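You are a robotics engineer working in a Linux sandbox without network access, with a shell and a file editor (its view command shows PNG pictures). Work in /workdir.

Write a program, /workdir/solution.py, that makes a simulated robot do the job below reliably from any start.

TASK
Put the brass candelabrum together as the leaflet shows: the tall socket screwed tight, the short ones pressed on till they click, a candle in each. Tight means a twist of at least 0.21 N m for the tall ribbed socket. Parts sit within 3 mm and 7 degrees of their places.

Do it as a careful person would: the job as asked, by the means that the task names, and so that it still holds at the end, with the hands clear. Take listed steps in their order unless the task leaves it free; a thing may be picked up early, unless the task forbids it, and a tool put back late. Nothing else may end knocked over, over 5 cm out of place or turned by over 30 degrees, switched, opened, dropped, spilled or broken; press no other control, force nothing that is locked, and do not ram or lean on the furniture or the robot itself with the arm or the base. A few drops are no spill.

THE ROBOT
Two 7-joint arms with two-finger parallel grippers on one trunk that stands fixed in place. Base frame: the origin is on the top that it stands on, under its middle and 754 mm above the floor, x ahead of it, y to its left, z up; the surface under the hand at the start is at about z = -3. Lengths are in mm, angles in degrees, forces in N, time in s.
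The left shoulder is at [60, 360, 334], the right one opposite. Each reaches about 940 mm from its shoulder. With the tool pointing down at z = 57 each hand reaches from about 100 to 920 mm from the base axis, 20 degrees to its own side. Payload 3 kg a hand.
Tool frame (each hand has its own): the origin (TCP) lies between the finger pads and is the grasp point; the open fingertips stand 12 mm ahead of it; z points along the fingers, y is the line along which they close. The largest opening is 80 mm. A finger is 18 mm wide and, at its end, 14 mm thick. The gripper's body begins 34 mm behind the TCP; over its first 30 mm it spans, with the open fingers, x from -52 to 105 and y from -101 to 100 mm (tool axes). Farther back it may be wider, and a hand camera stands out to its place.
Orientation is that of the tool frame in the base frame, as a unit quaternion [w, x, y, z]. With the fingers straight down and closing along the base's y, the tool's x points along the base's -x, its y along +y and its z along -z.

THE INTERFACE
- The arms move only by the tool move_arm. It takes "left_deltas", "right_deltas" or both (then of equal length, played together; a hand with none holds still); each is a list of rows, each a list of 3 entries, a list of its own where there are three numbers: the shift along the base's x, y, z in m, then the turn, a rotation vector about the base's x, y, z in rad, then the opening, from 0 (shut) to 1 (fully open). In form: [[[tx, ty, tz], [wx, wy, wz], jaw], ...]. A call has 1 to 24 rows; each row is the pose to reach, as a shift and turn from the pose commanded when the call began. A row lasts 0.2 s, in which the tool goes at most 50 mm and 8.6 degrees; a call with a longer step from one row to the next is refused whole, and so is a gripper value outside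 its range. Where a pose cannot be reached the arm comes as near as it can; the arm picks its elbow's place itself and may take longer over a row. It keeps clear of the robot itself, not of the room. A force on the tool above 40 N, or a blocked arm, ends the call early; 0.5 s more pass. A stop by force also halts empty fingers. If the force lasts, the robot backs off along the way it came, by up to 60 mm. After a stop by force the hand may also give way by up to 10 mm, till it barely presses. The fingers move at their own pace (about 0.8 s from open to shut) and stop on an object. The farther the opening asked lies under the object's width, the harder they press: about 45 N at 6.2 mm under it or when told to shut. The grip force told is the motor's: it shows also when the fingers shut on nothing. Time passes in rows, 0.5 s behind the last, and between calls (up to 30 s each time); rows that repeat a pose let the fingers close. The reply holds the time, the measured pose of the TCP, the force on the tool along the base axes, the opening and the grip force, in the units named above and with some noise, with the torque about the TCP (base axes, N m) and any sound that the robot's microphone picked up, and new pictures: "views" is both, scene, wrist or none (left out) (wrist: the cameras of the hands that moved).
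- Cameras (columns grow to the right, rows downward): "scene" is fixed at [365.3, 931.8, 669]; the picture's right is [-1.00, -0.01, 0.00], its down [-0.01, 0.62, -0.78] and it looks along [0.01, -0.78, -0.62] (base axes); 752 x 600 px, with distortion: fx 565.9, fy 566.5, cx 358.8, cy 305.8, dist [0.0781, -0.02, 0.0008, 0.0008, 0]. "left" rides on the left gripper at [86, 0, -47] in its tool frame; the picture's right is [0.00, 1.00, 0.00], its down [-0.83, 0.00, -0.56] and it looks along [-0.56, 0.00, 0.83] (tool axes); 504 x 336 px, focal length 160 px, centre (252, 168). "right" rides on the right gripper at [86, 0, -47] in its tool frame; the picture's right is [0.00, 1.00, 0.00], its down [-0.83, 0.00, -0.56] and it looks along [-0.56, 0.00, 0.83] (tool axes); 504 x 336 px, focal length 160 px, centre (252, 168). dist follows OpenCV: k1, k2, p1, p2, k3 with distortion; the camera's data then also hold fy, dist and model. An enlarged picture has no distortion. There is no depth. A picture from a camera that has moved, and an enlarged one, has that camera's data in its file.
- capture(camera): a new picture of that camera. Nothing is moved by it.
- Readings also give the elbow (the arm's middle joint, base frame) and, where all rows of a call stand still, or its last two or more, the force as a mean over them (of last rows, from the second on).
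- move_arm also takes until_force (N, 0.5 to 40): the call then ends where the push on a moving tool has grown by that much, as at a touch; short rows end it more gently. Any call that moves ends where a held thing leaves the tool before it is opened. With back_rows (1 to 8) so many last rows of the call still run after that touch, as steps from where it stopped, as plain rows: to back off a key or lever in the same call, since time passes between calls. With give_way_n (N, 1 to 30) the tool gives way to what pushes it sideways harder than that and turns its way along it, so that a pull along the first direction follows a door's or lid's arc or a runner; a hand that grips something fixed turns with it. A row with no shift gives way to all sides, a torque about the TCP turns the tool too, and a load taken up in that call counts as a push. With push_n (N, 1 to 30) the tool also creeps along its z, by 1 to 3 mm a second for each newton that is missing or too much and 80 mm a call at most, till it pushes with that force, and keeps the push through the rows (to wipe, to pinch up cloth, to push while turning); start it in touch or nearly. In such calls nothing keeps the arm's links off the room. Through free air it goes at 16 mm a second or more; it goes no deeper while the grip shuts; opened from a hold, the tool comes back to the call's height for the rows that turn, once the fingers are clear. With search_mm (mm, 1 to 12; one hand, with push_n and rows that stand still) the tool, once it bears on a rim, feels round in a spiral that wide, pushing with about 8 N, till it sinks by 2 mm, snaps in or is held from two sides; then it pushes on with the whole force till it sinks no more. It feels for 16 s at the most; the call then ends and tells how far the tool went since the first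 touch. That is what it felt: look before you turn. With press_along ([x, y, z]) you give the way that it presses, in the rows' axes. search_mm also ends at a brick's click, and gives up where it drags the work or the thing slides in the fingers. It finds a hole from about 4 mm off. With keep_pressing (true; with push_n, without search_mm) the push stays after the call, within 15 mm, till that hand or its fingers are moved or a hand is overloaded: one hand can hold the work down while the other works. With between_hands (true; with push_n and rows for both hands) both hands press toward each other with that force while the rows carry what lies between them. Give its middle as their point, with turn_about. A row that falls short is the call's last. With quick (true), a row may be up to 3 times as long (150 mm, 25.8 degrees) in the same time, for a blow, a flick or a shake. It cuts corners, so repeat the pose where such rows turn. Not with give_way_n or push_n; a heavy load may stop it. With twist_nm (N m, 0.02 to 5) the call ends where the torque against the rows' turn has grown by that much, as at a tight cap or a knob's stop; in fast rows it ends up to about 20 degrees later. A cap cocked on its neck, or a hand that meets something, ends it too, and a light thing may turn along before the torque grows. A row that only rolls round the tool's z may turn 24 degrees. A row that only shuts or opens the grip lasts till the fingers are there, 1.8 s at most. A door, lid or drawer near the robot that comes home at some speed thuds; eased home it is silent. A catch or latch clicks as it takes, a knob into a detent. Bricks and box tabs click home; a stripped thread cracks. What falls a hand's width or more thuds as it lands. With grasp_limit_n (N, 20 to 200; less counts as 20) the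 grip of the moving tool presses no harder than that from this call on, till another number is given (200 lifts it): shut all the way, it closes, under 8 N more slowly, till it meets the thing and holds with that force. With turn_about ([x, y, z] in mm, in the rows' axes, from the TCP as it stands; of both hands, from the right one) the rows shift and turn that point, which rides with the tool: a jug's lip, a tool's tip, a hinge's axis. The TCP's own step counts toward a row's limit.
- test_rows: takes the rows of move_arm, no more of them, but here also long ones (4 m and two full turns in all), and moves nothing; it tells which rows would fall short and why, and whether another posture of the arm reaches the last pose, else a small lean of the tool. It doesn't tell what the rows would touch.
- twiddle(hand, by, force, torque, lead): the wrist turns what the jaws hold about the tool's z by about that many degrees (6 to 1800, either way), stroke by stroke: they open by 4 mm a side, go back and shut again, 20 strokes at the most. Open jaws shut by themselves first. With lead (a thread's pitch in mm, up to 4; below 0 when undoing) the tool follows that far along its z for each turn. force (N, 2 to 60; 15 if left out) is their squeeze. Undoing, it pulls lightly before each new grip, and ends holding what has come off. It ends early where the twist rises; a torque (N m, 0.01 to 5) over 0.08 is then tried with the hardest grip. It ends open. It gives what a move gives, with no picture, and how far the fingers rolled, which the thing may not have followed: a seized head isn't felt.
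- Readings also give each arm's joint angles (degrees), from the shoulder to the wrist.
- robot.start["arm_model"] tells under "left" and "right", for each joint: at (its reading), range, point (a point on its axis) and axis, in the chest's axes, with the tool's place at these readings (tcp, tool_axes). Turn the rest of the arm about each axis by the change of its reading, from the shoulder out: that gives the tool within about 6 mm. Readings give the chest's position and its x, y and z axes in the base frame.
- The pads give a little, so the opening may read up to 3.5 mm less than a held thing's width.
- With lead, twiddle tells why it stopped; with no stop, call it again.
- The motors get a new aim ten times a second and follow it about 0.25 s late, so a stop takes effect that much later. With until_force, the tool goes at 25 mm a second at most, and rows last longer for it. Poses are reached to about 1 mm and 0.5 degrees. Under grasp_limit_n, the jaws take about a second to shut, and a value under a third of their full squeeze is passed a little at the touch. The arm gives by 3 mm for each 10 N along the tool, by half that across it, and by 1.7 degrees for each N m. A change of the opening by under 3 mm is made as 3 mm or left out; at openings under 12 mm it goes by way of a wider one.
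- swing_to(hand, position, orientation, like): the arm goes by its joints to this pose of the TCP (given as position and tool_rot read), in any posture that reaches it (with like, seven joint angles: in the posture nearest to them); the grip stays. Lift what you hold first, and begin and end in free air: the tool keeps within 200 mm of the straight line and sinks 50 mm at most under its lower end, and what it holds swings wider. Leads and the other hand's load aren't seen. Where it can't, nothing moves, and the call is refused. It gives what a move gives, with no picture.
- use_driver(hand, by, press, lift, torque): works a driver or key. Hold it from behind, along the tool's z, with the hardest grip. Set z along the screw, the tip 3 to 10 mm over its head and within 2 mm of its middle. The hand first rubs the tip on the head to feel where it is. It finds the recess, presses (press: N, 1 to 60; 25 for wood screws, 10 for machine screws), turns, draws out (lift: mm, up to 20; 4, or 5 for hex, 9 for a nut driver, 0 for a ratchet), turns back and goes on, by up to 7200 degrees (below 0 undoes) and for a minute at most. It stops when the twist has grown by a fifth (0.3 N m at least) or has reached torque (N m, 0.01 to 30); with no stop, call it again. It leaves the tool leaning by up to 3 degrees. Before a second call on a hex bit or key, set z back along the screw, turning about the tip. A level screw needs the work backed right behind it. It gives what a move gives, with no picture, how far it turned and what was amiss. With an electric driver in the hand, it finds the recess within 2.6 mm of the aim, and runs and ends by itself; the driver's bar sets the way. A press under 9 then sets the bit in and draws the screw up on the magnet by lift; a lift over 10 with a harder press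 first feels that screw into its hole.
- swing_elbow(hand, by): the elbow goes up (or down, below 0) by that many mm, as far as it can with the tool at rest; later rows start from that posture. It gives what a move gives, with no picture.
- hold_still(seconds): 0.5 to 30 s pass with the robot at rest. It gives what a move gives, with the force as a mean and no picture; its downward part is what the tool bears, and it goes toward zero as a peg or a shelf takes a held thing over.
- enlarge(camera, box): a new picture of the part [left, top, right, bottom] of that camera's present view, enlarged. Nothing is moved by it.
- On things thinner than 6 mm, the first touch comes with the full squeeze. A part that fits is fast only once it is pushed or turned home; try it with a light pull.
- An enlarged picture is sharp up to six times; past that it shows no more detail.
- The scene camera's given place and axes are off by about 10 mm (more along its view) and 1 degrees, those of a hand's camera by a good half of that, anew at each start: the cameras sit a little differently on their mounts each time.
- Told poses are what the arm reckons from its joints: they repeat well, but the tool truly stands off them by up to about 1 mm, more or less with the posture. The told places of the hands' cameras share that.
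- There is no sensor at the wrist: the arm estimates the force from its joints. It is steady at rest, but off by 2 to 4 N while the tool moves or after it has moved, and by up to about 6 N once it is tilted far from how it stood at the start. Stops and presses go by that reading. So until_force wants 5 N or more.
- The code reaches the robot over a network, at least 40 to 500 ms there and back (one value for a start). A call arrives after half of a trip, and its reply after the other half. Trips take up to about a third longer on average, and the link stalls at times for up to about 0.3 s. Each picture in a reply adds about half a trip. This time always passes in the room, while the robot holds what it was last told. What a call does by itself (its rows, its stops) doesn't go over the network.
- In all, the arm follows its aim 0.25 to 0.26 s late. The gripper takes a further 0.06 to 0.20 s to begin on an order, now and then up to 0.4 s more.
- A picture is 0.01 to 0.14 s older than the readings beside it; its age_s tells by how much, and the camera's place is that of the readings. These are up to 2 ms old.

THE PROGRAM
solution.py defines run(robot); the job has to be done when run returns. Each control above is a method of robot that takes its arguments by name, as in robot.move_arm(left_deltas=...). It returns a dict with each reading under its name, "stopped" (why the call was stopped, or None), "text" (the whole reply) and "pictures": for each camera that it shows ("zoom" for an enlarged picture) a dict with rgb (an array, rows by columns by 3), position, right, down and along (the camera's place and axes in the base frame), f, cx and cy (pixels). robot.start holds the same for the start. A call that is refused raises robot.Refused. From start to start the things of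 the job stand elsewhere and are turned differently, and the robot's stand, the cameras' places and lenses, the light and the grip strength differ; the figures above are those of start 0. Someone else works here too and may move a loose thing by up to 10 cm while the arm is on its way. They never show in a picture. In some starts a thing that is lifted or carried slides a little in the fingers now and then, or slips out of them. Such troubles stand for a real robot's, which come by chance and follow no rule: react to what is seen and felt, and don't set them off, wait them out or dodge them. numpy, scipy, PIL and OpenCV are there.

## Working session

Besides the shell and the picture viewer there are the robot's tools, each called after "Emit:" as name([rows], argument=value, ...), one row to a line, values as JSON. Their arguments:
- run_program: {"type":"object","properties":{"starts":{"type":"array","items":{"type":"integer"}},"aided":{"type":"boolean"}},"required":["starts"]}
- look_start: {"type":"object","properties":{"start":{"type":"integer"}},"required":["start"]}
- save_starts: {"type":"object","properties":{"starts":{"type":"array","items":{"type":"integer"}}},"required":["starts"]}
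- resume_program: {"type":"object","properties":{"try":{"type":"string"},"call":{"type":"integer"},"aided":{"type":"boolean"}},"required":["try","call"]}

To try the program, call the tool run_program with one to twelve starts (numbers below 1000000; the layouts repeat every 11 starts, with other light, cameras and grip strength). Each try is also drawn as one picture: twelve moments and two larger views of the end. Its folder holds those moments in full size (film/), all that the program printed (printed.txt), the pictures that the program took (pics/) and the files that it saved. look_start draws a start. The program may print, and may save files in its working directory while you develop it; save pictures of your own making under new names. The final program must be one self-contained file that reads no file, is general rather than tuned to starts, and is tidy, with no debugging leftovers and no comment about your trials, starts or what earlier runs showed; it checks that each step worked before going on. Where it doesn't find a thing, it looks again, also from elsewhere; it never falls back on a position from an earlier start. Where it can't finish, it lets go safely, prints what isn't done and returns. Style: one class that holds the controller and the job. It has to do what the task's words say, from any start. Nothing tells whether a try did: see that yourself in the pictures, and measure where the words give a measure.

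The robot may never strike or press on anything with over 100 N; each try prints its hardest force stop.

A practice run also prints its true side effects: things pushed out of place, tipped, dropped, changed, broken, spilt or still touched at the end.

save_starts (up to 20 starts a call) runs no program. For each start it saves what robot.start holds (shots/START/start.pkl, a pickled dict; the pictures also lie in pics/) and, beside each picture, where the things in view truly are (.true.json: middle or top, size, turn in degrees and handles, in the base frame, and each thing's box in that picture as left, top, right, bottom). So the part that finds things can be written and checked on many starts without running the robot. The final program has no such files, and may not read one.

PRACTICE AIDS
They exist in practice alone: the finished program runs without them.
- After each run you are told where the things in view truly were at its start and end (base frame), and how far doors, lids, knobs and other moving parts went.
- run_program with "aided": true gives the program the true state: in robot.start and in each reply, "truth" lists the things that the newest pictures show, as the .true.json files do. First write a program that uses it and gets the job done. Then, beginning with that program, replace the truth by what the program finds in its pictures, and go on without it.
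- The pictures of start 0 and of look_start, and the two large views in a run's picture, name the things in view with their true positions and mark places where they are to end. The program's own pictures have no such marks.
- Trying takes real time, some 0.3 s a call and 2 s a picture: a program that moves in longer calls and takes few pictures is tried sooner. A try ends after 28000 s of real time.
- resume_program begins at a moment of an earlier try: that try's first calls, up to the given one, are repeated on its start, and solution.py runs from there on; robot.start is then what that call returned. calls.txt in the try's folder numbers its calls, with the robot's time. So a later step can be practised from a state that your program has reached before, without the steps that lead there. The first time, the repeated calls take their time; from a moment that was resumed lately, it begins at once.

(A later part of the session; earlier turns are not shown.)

View /workdir/v/ev0.png

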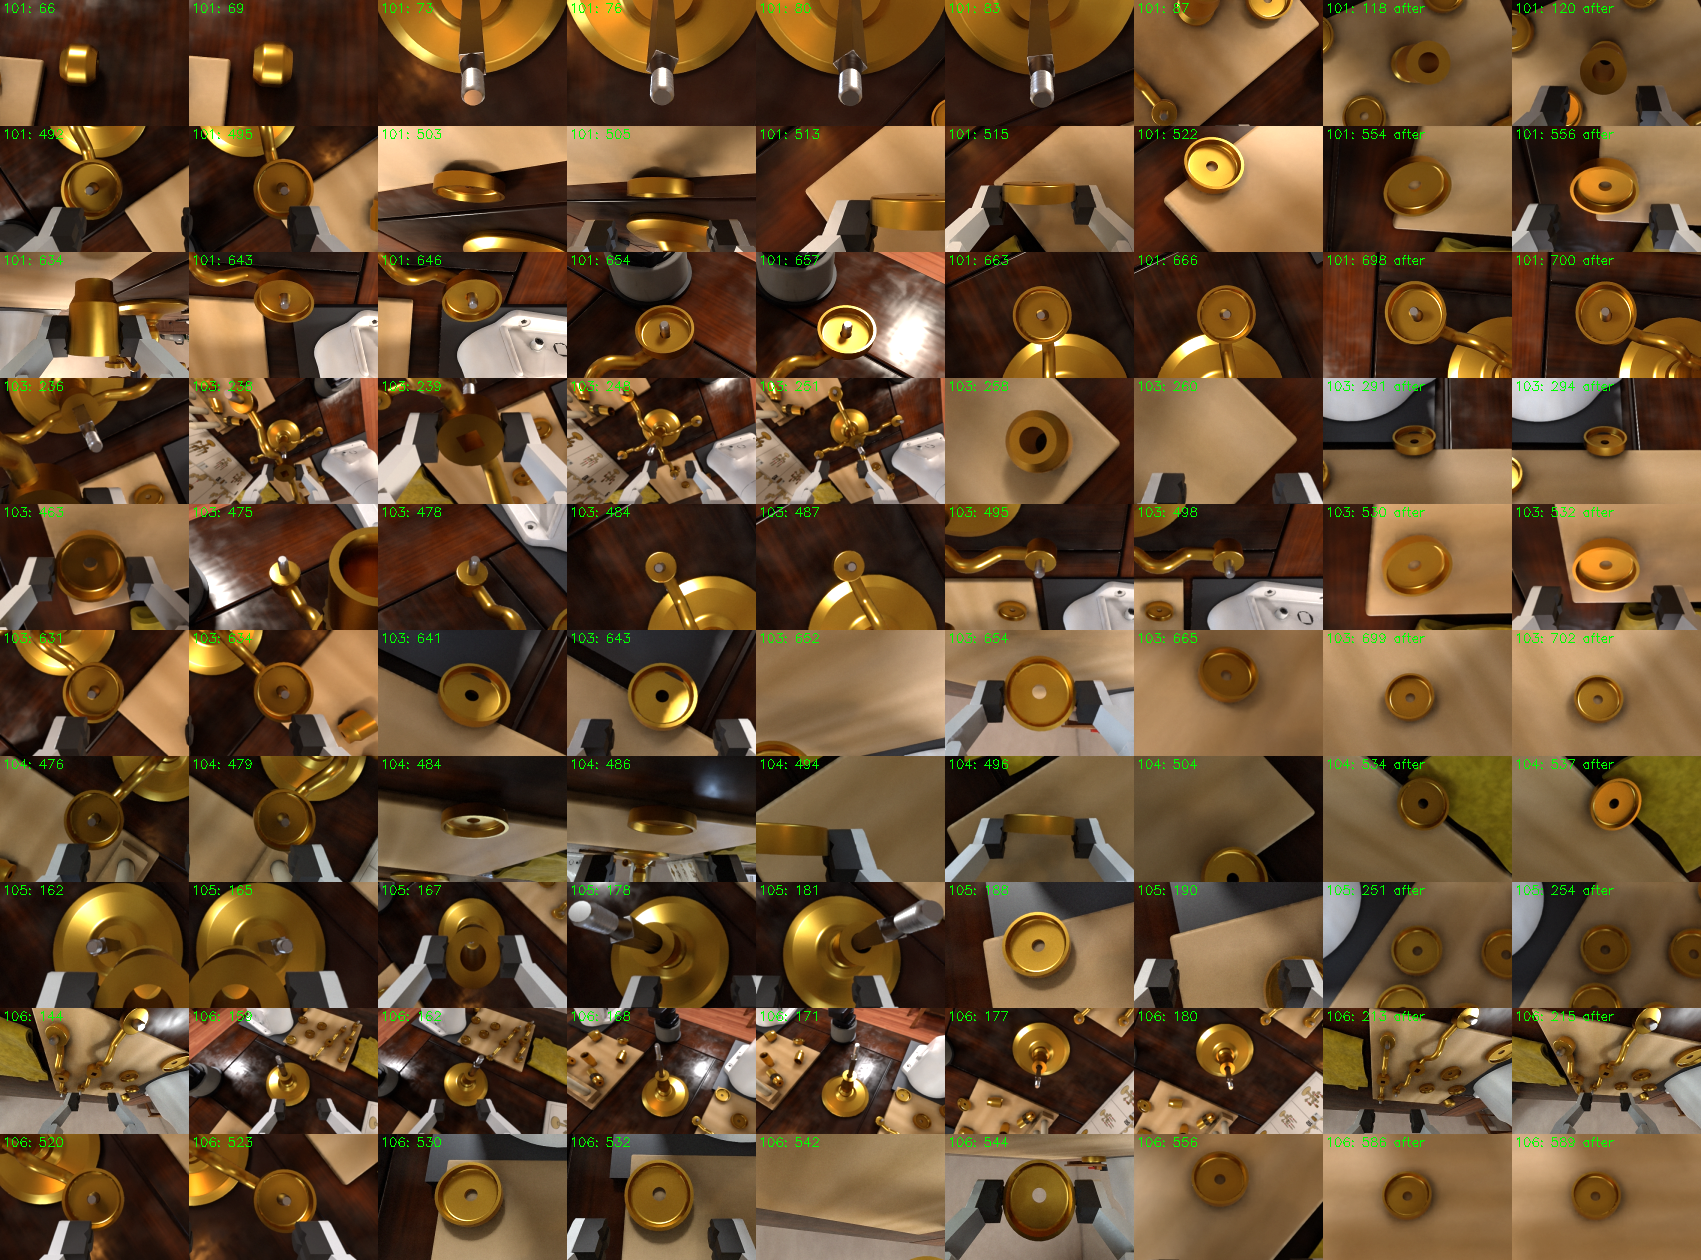

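View /workdir/v/ev1.png

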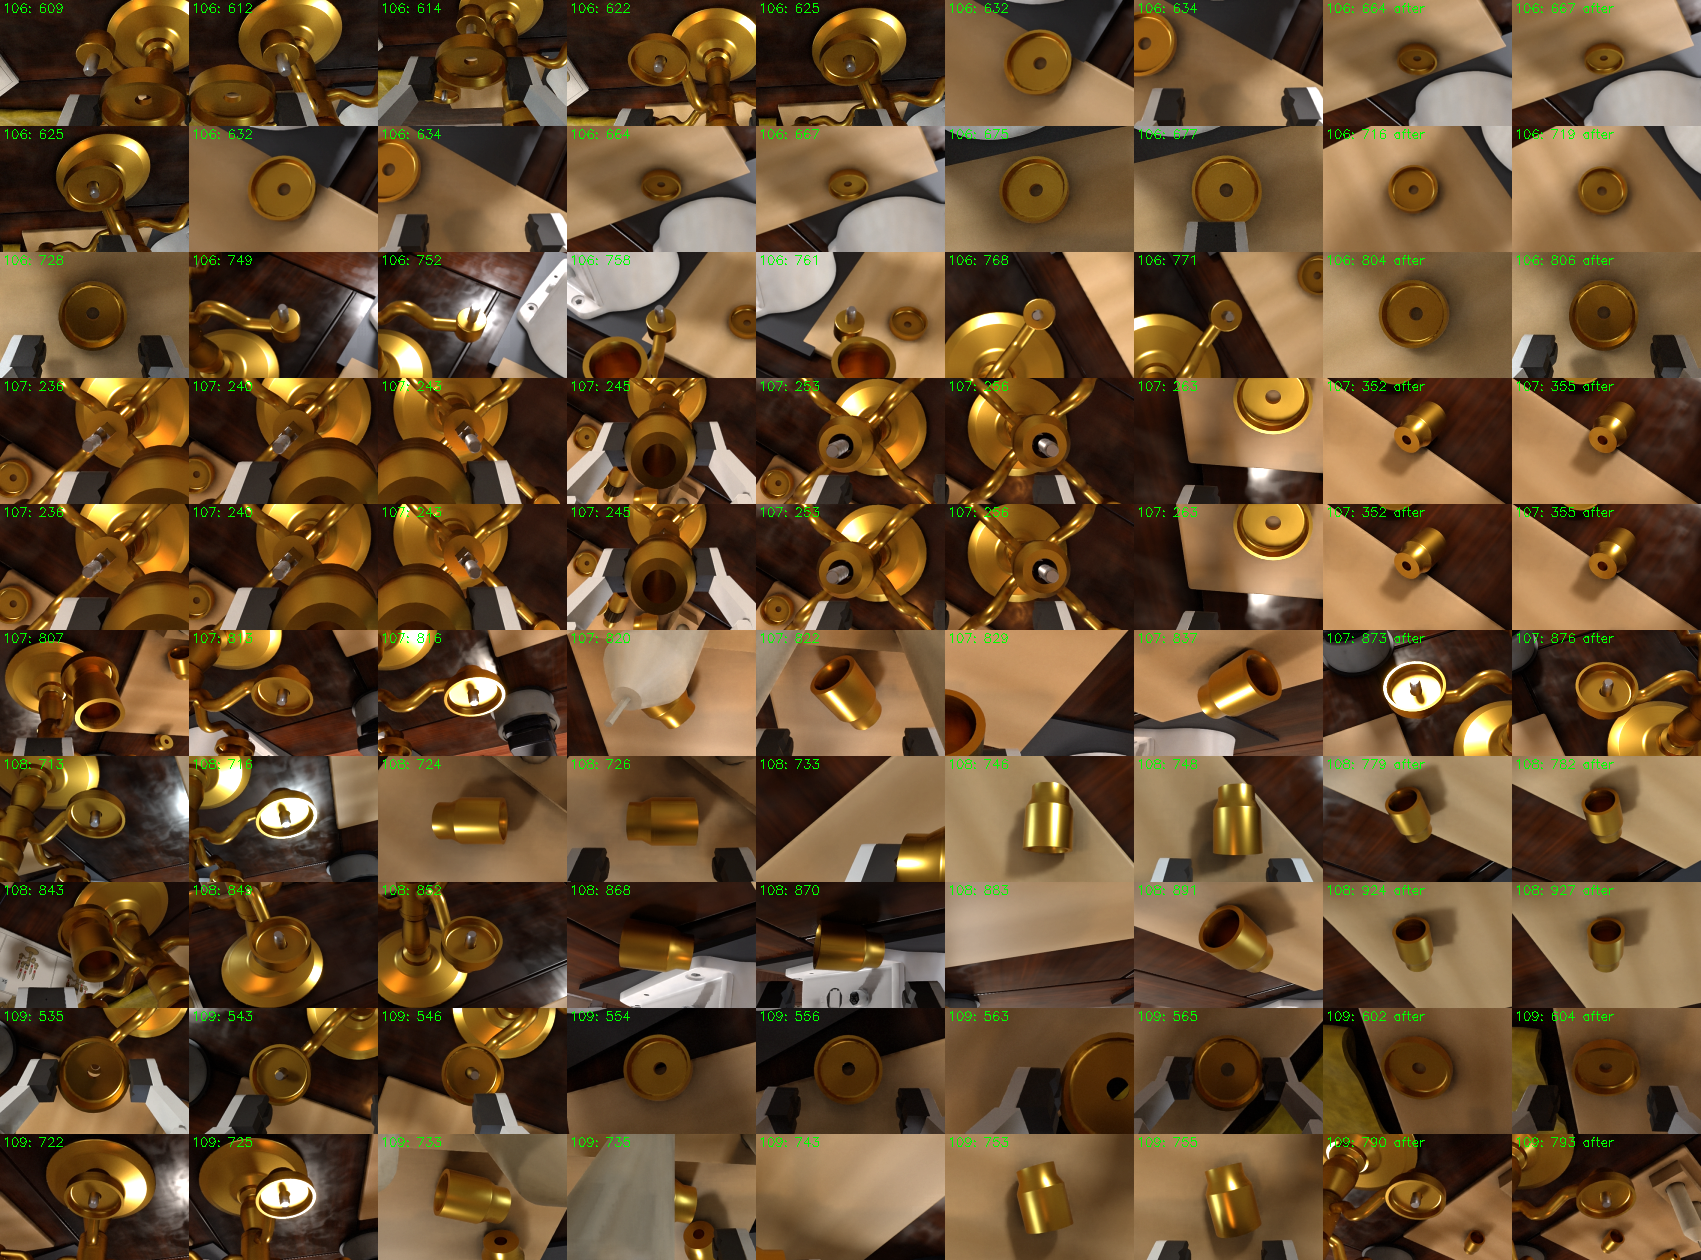

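View /workdir/v/ev2.png

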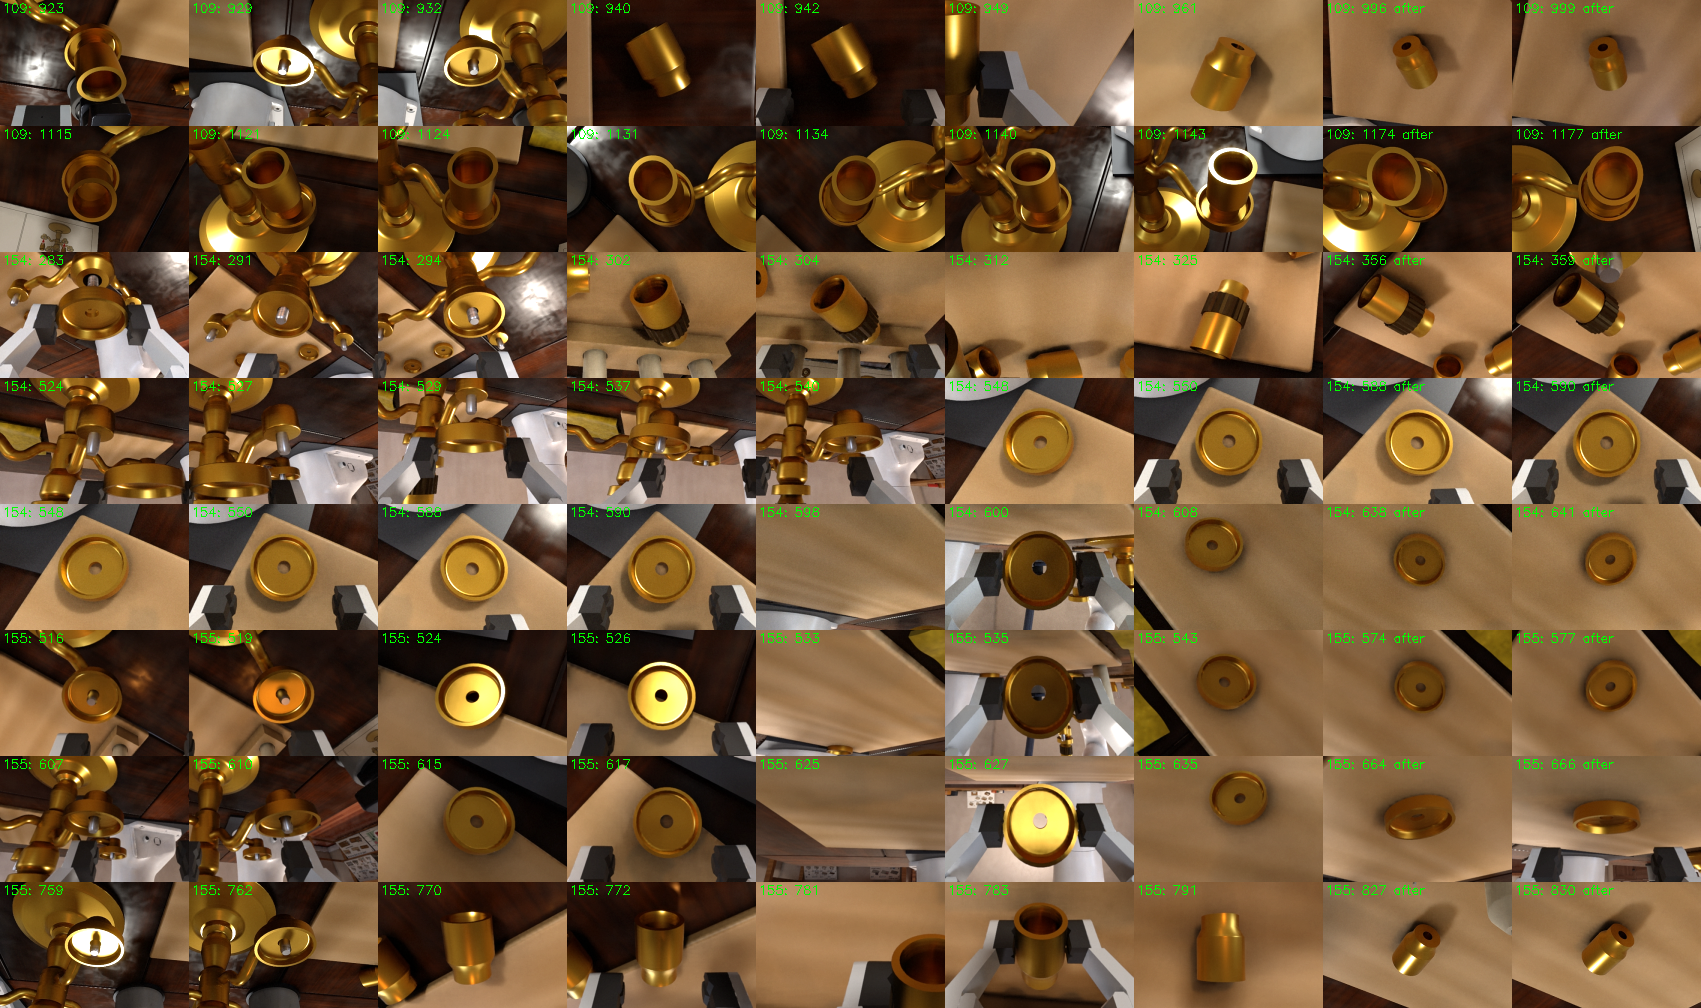

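```bash
cd /workdir && p(){ echo "== $1"; sed -n "$2,$3p" runs/071_start$1/calls.txt | awk '{printf "%s:%s:%s  ",$1,$2,$4}'; echo; }; p 101 622 644; p 103 452 476; p 106 140 160; p 106 726 750; grep -n "def fetch" -A48 solution.py; grep -n "def empty_hands" -A22 solution.py; grep -n "def draw_back" -A18 solution.py; cmp solution.py runs/071_start101/solution.py && echo "solution.py is the tried one"; grep -n -E "open\(|imwrite|pickle|truth|np\.(save|load)" solution.py
```

```text
== 101
622:1120.6:enlarge  623:1121.8:move_arm  624:1124.5:move_arm  625:1126.0:move_arm  626:1127.4:move_arm  627:1130.5:move_arm  628:1137.1:move_arm  629:1137.5:test_rows  630:1143.1:move_arm  631:1144.1:move_arm  632:1144.4:enlarge  633:1148.0:move_arm  634:1148.3:enlarge  635:1150.0:move_arm  636:1152.4:move_arm  637:1154.1:move_arm  638:1156.0:move_arm  639:1156.7:test_rows  640:1161.1:move_arm  641:1161.4:test_rows  642:1162.8:move_arm  643:1163.1:enlarge  644:1163.5:test_rows  
== 103
452:934.5:enlarge  453:936.1:move_arm  454:938.4:move_arm  455:940.7:move_arm  456:942.3:move_arm  457:948.5:move_arm  458:962.1:move_arm  459:962.8:test_rows  460:966.0:move_arm  461:966.5:enlarge  462:970.4:move_arm  463:970.8:enlarge  464:972.8:move_arm  465:975.6:move_arm  466:977.5:move_arm  467:979.0:move_arm  468:980.0:test_rows  469:985.9:move_arm  470:988.9:move_arm  471:989.4:test_rows  472:995.2:move_arm  473:995.7:test_rows  474:997.2:move_arm  475:997.7:enlarge  476:998.4:test_rows  
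== 106
140:181.4:move_arm  141:185.3:move_arm  142:185.3:enlarge  143:188.6:move_arm  144:188.7:enlarge  145:189.7:move_arm  146:193.4:move_arm  147:194.8:move_arm  148:195.9:move_arm  149:196.1:test_rows  150:197.4:move_arm  151:198.5:move_arm  152:199.1:test_rows  153:204.5:move_arm  154:208.0:move_arm  155:208.1:test_rows  156:213.5:move_arm  157:213.6:test_rows  158:214.7:move_arm  159:214.8:enlarge  160:214.8:test_rows  
== 106
726:1169.5:enlarge  727:1172.8:move_arm  728:1172.8:enlarge  729:1173.7:move_arm  730:1175.5:move_arm  731:1177.0:move_arm  732:1178.2:move_arm  733:1179.3:move_arm  734:1191.3:move_arm  735:1191.7:test_rows  736:1193.7:move_arm  737:1201.0:move_arm  738:1208.2:move_arm  739:1219.0:move_arm  740:1220.3:move_arm  741:1221.6:move_arm  742:1222.0:test_rows  743:1227.4:move_arm  744:1231.5:move_arm  745:1231.6:test_rows  746:1235.3:move_arm  747:1235.4:test_rows  748:1236.5:move_arm  749:1236.6:enlarge  750:1236.7:test_rows  
1461:    def fetch(self, seat):
1462-        """Gets a part into a hand so that it can be set onto the seat, and gives that arm."""
1463-        kind, targets = seat.kind, seat.targets
1464-        for _ in range(10):
1465-            for plain, place in product(([kind], []), WORK_AREA[0] + lattice((1, 2, 0), 1)[::2] * (150, 230, 0)):
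1466-                if not any(item.kind == kind for item in self.loose):
1467-                    self.review(place, (200, 200, 0), plain=plain)
1468-            items = [item for item in self.loose if item.kind == kind]
1469-            items = [item for item in items if is_on(item, seat)] or items
1470-            if not items:
1471-                raise LookupError(f"no {kind} is in sight")
1472-            for variants in (1, VARIANTS):
1473-                direct = self.plans(items, targets, 0.7 * np.arange(len(targets)), PARTS[kind].lean, variants)
1474-                plan = self.take(plan for plan in direct if plan.cost < 18)
1475-                if not plan:
1476-                    plans = self.plans(items, *self.stopovers(kind, targets), variants=variants)
1477-                    plans += [plan for plan in direct if plan.cost >= 18]
1478-                    plan = self.take(sorted(plans, key=lambda plan: plan.cost))
1479-                if any(plan is each for each in direct):
1480-                    return plan.arm
1481-                if plan:
1482-                    self.set_down(plan.arm, plan.goals)
1483-                    break
1484-            else:
1485-                others, item = self.in_the_way(items)
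1486-                if not (others and self.clear_away(others, [middle(item)]) or self.drag(items)):
1487-                    self.forget(*items)
1488-                    raise RuntimeError(f"no {kind} can be grasped")
1489-        raise RuntimeError(f"the {kind} cannot be got into the hand the right way round")
1490-
1491-    def clear_away(self, items, avoid=()):
1492-        """Moves one of the parts to a free spot, away from the places to avoid; tells whether it could."""
1493-        items = [item for item in items if item.kind == items[0].kind]
1494-        plan = self.take(self.plans(items, *self.stopovers(items[0].kind, avoid=avoid), variants=5))
1495-        if plan:
1496-            self.set_down(plan.arm, plan.goals)
1497-        return bool(plan)
1498-
1499-    def aim(self, arm, seat):
1500-        """Brings the held part just over its seat, by what the camera shows of both; gives the pose to lower it to."""
1501-        near = tip_of(seat) - 10 * Z, 32
1502-        target, first = self.bring(arm, seat.targets, tip_of(seat))
1503-        views = [first] + self.glances(arm, near[0], 80)
1504-        self.measure_grip(arm)
1505-        for view, aside in product(views, (-1.5, 1.5)):
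1506-            view.blinds.append(thing(seat.kind, view.tool @ frame(aside * Y + X) @ arm.grip))
1507-        group = [thing(item.kind, item.pose) for item in self.built]
1508-        guide = group[self.built.index(seat.guide)]
1509-        score = fit(group, views, (), (5, 2), (3, 3, 1), within=near)
1447:    def empty_hands(self):
1448-        """Sets a held part down on a free spot or where it came from; at worst, gently on what is below it."""
1449-        for arm in (arm for arm in self.arms if arm.held):
1450-            poses, onward = self.stopovers(arm.held.kind)
1451-            for _ in range(3):
1452-                with suppress(RuntimeError):
1453-                    if arm.held:
1454-                        self.set_down(arm, [poses[i] for i in np.argsort(onward)] + [arm.held.pose])
1455-            if arm.held:
1456-                self.glide(arm, shifted(arm.pose, -arm.pose[2, 3] * Z), 5, slack=np.inf, until_force=7)
1457-                self.let_go(arm)
1458-
1459-    # --------------------------------------------------------------------------------- job
1460-
1461-    def fetch(self, seat):
1462-        """Gets a part into a hand so that it can be set onto the seat, and gives that arm."""
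1463-        kind, targets = seat.kind, seat.targets
1464-        for _ in range(10):
1465-            for plain, place in product(([kind], []), WORK_AREA[0] + lattice((1, 2, 0), 1)[::2] * (150, 230, 0)):
1466-                if not any(item.kind == kind for item in self.loose):
1467-                    self.review(place, (200, 200, 0), plain=plain)
1468-            items = [item for item in self.loose if item.kind == kind]
1469-            items = [item for item in items if is_on(item, seat)] or items
1439:    def draw_back(self):
1440-        """Takes both hands off what they last worked on."""
1441-        for arm in self.arms:
1442-            if not arm.held and arm.jaw < arm.opening - 3:
1443-                self.set_jaw(arm, arm.opening + PLAY)
1444-            if not arm.resting:
1445-                self.withdraw(arm)
1446-
1447-    def empty_hands(self):
1448-        """Sets a held part down on a free spot or where it came from; at worst, gently on what is below it."""
1449-        for arm in (arm for arm in self.arms if arm.held):
1450-            poses, onward = self.stopovers(arm.held.kind)
1451-            for _ in range(3):
1452-                with suppress(RuntimeError):
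1453-                    if arm.held:
1454-                        self.set_down(arm, [poses[i] for i in np.argsort(onward)] + [arm.held.pose])
1455-            if arm.held:
1456-                self.glide(arm, shifted(arm.pose, -arm.pose[2, 3] * Z), 5, slack=np.inf, until_force=7)
1457-                self.let_go(arm)
solution.py is the tried one
1104:        def is_open(spot):
```

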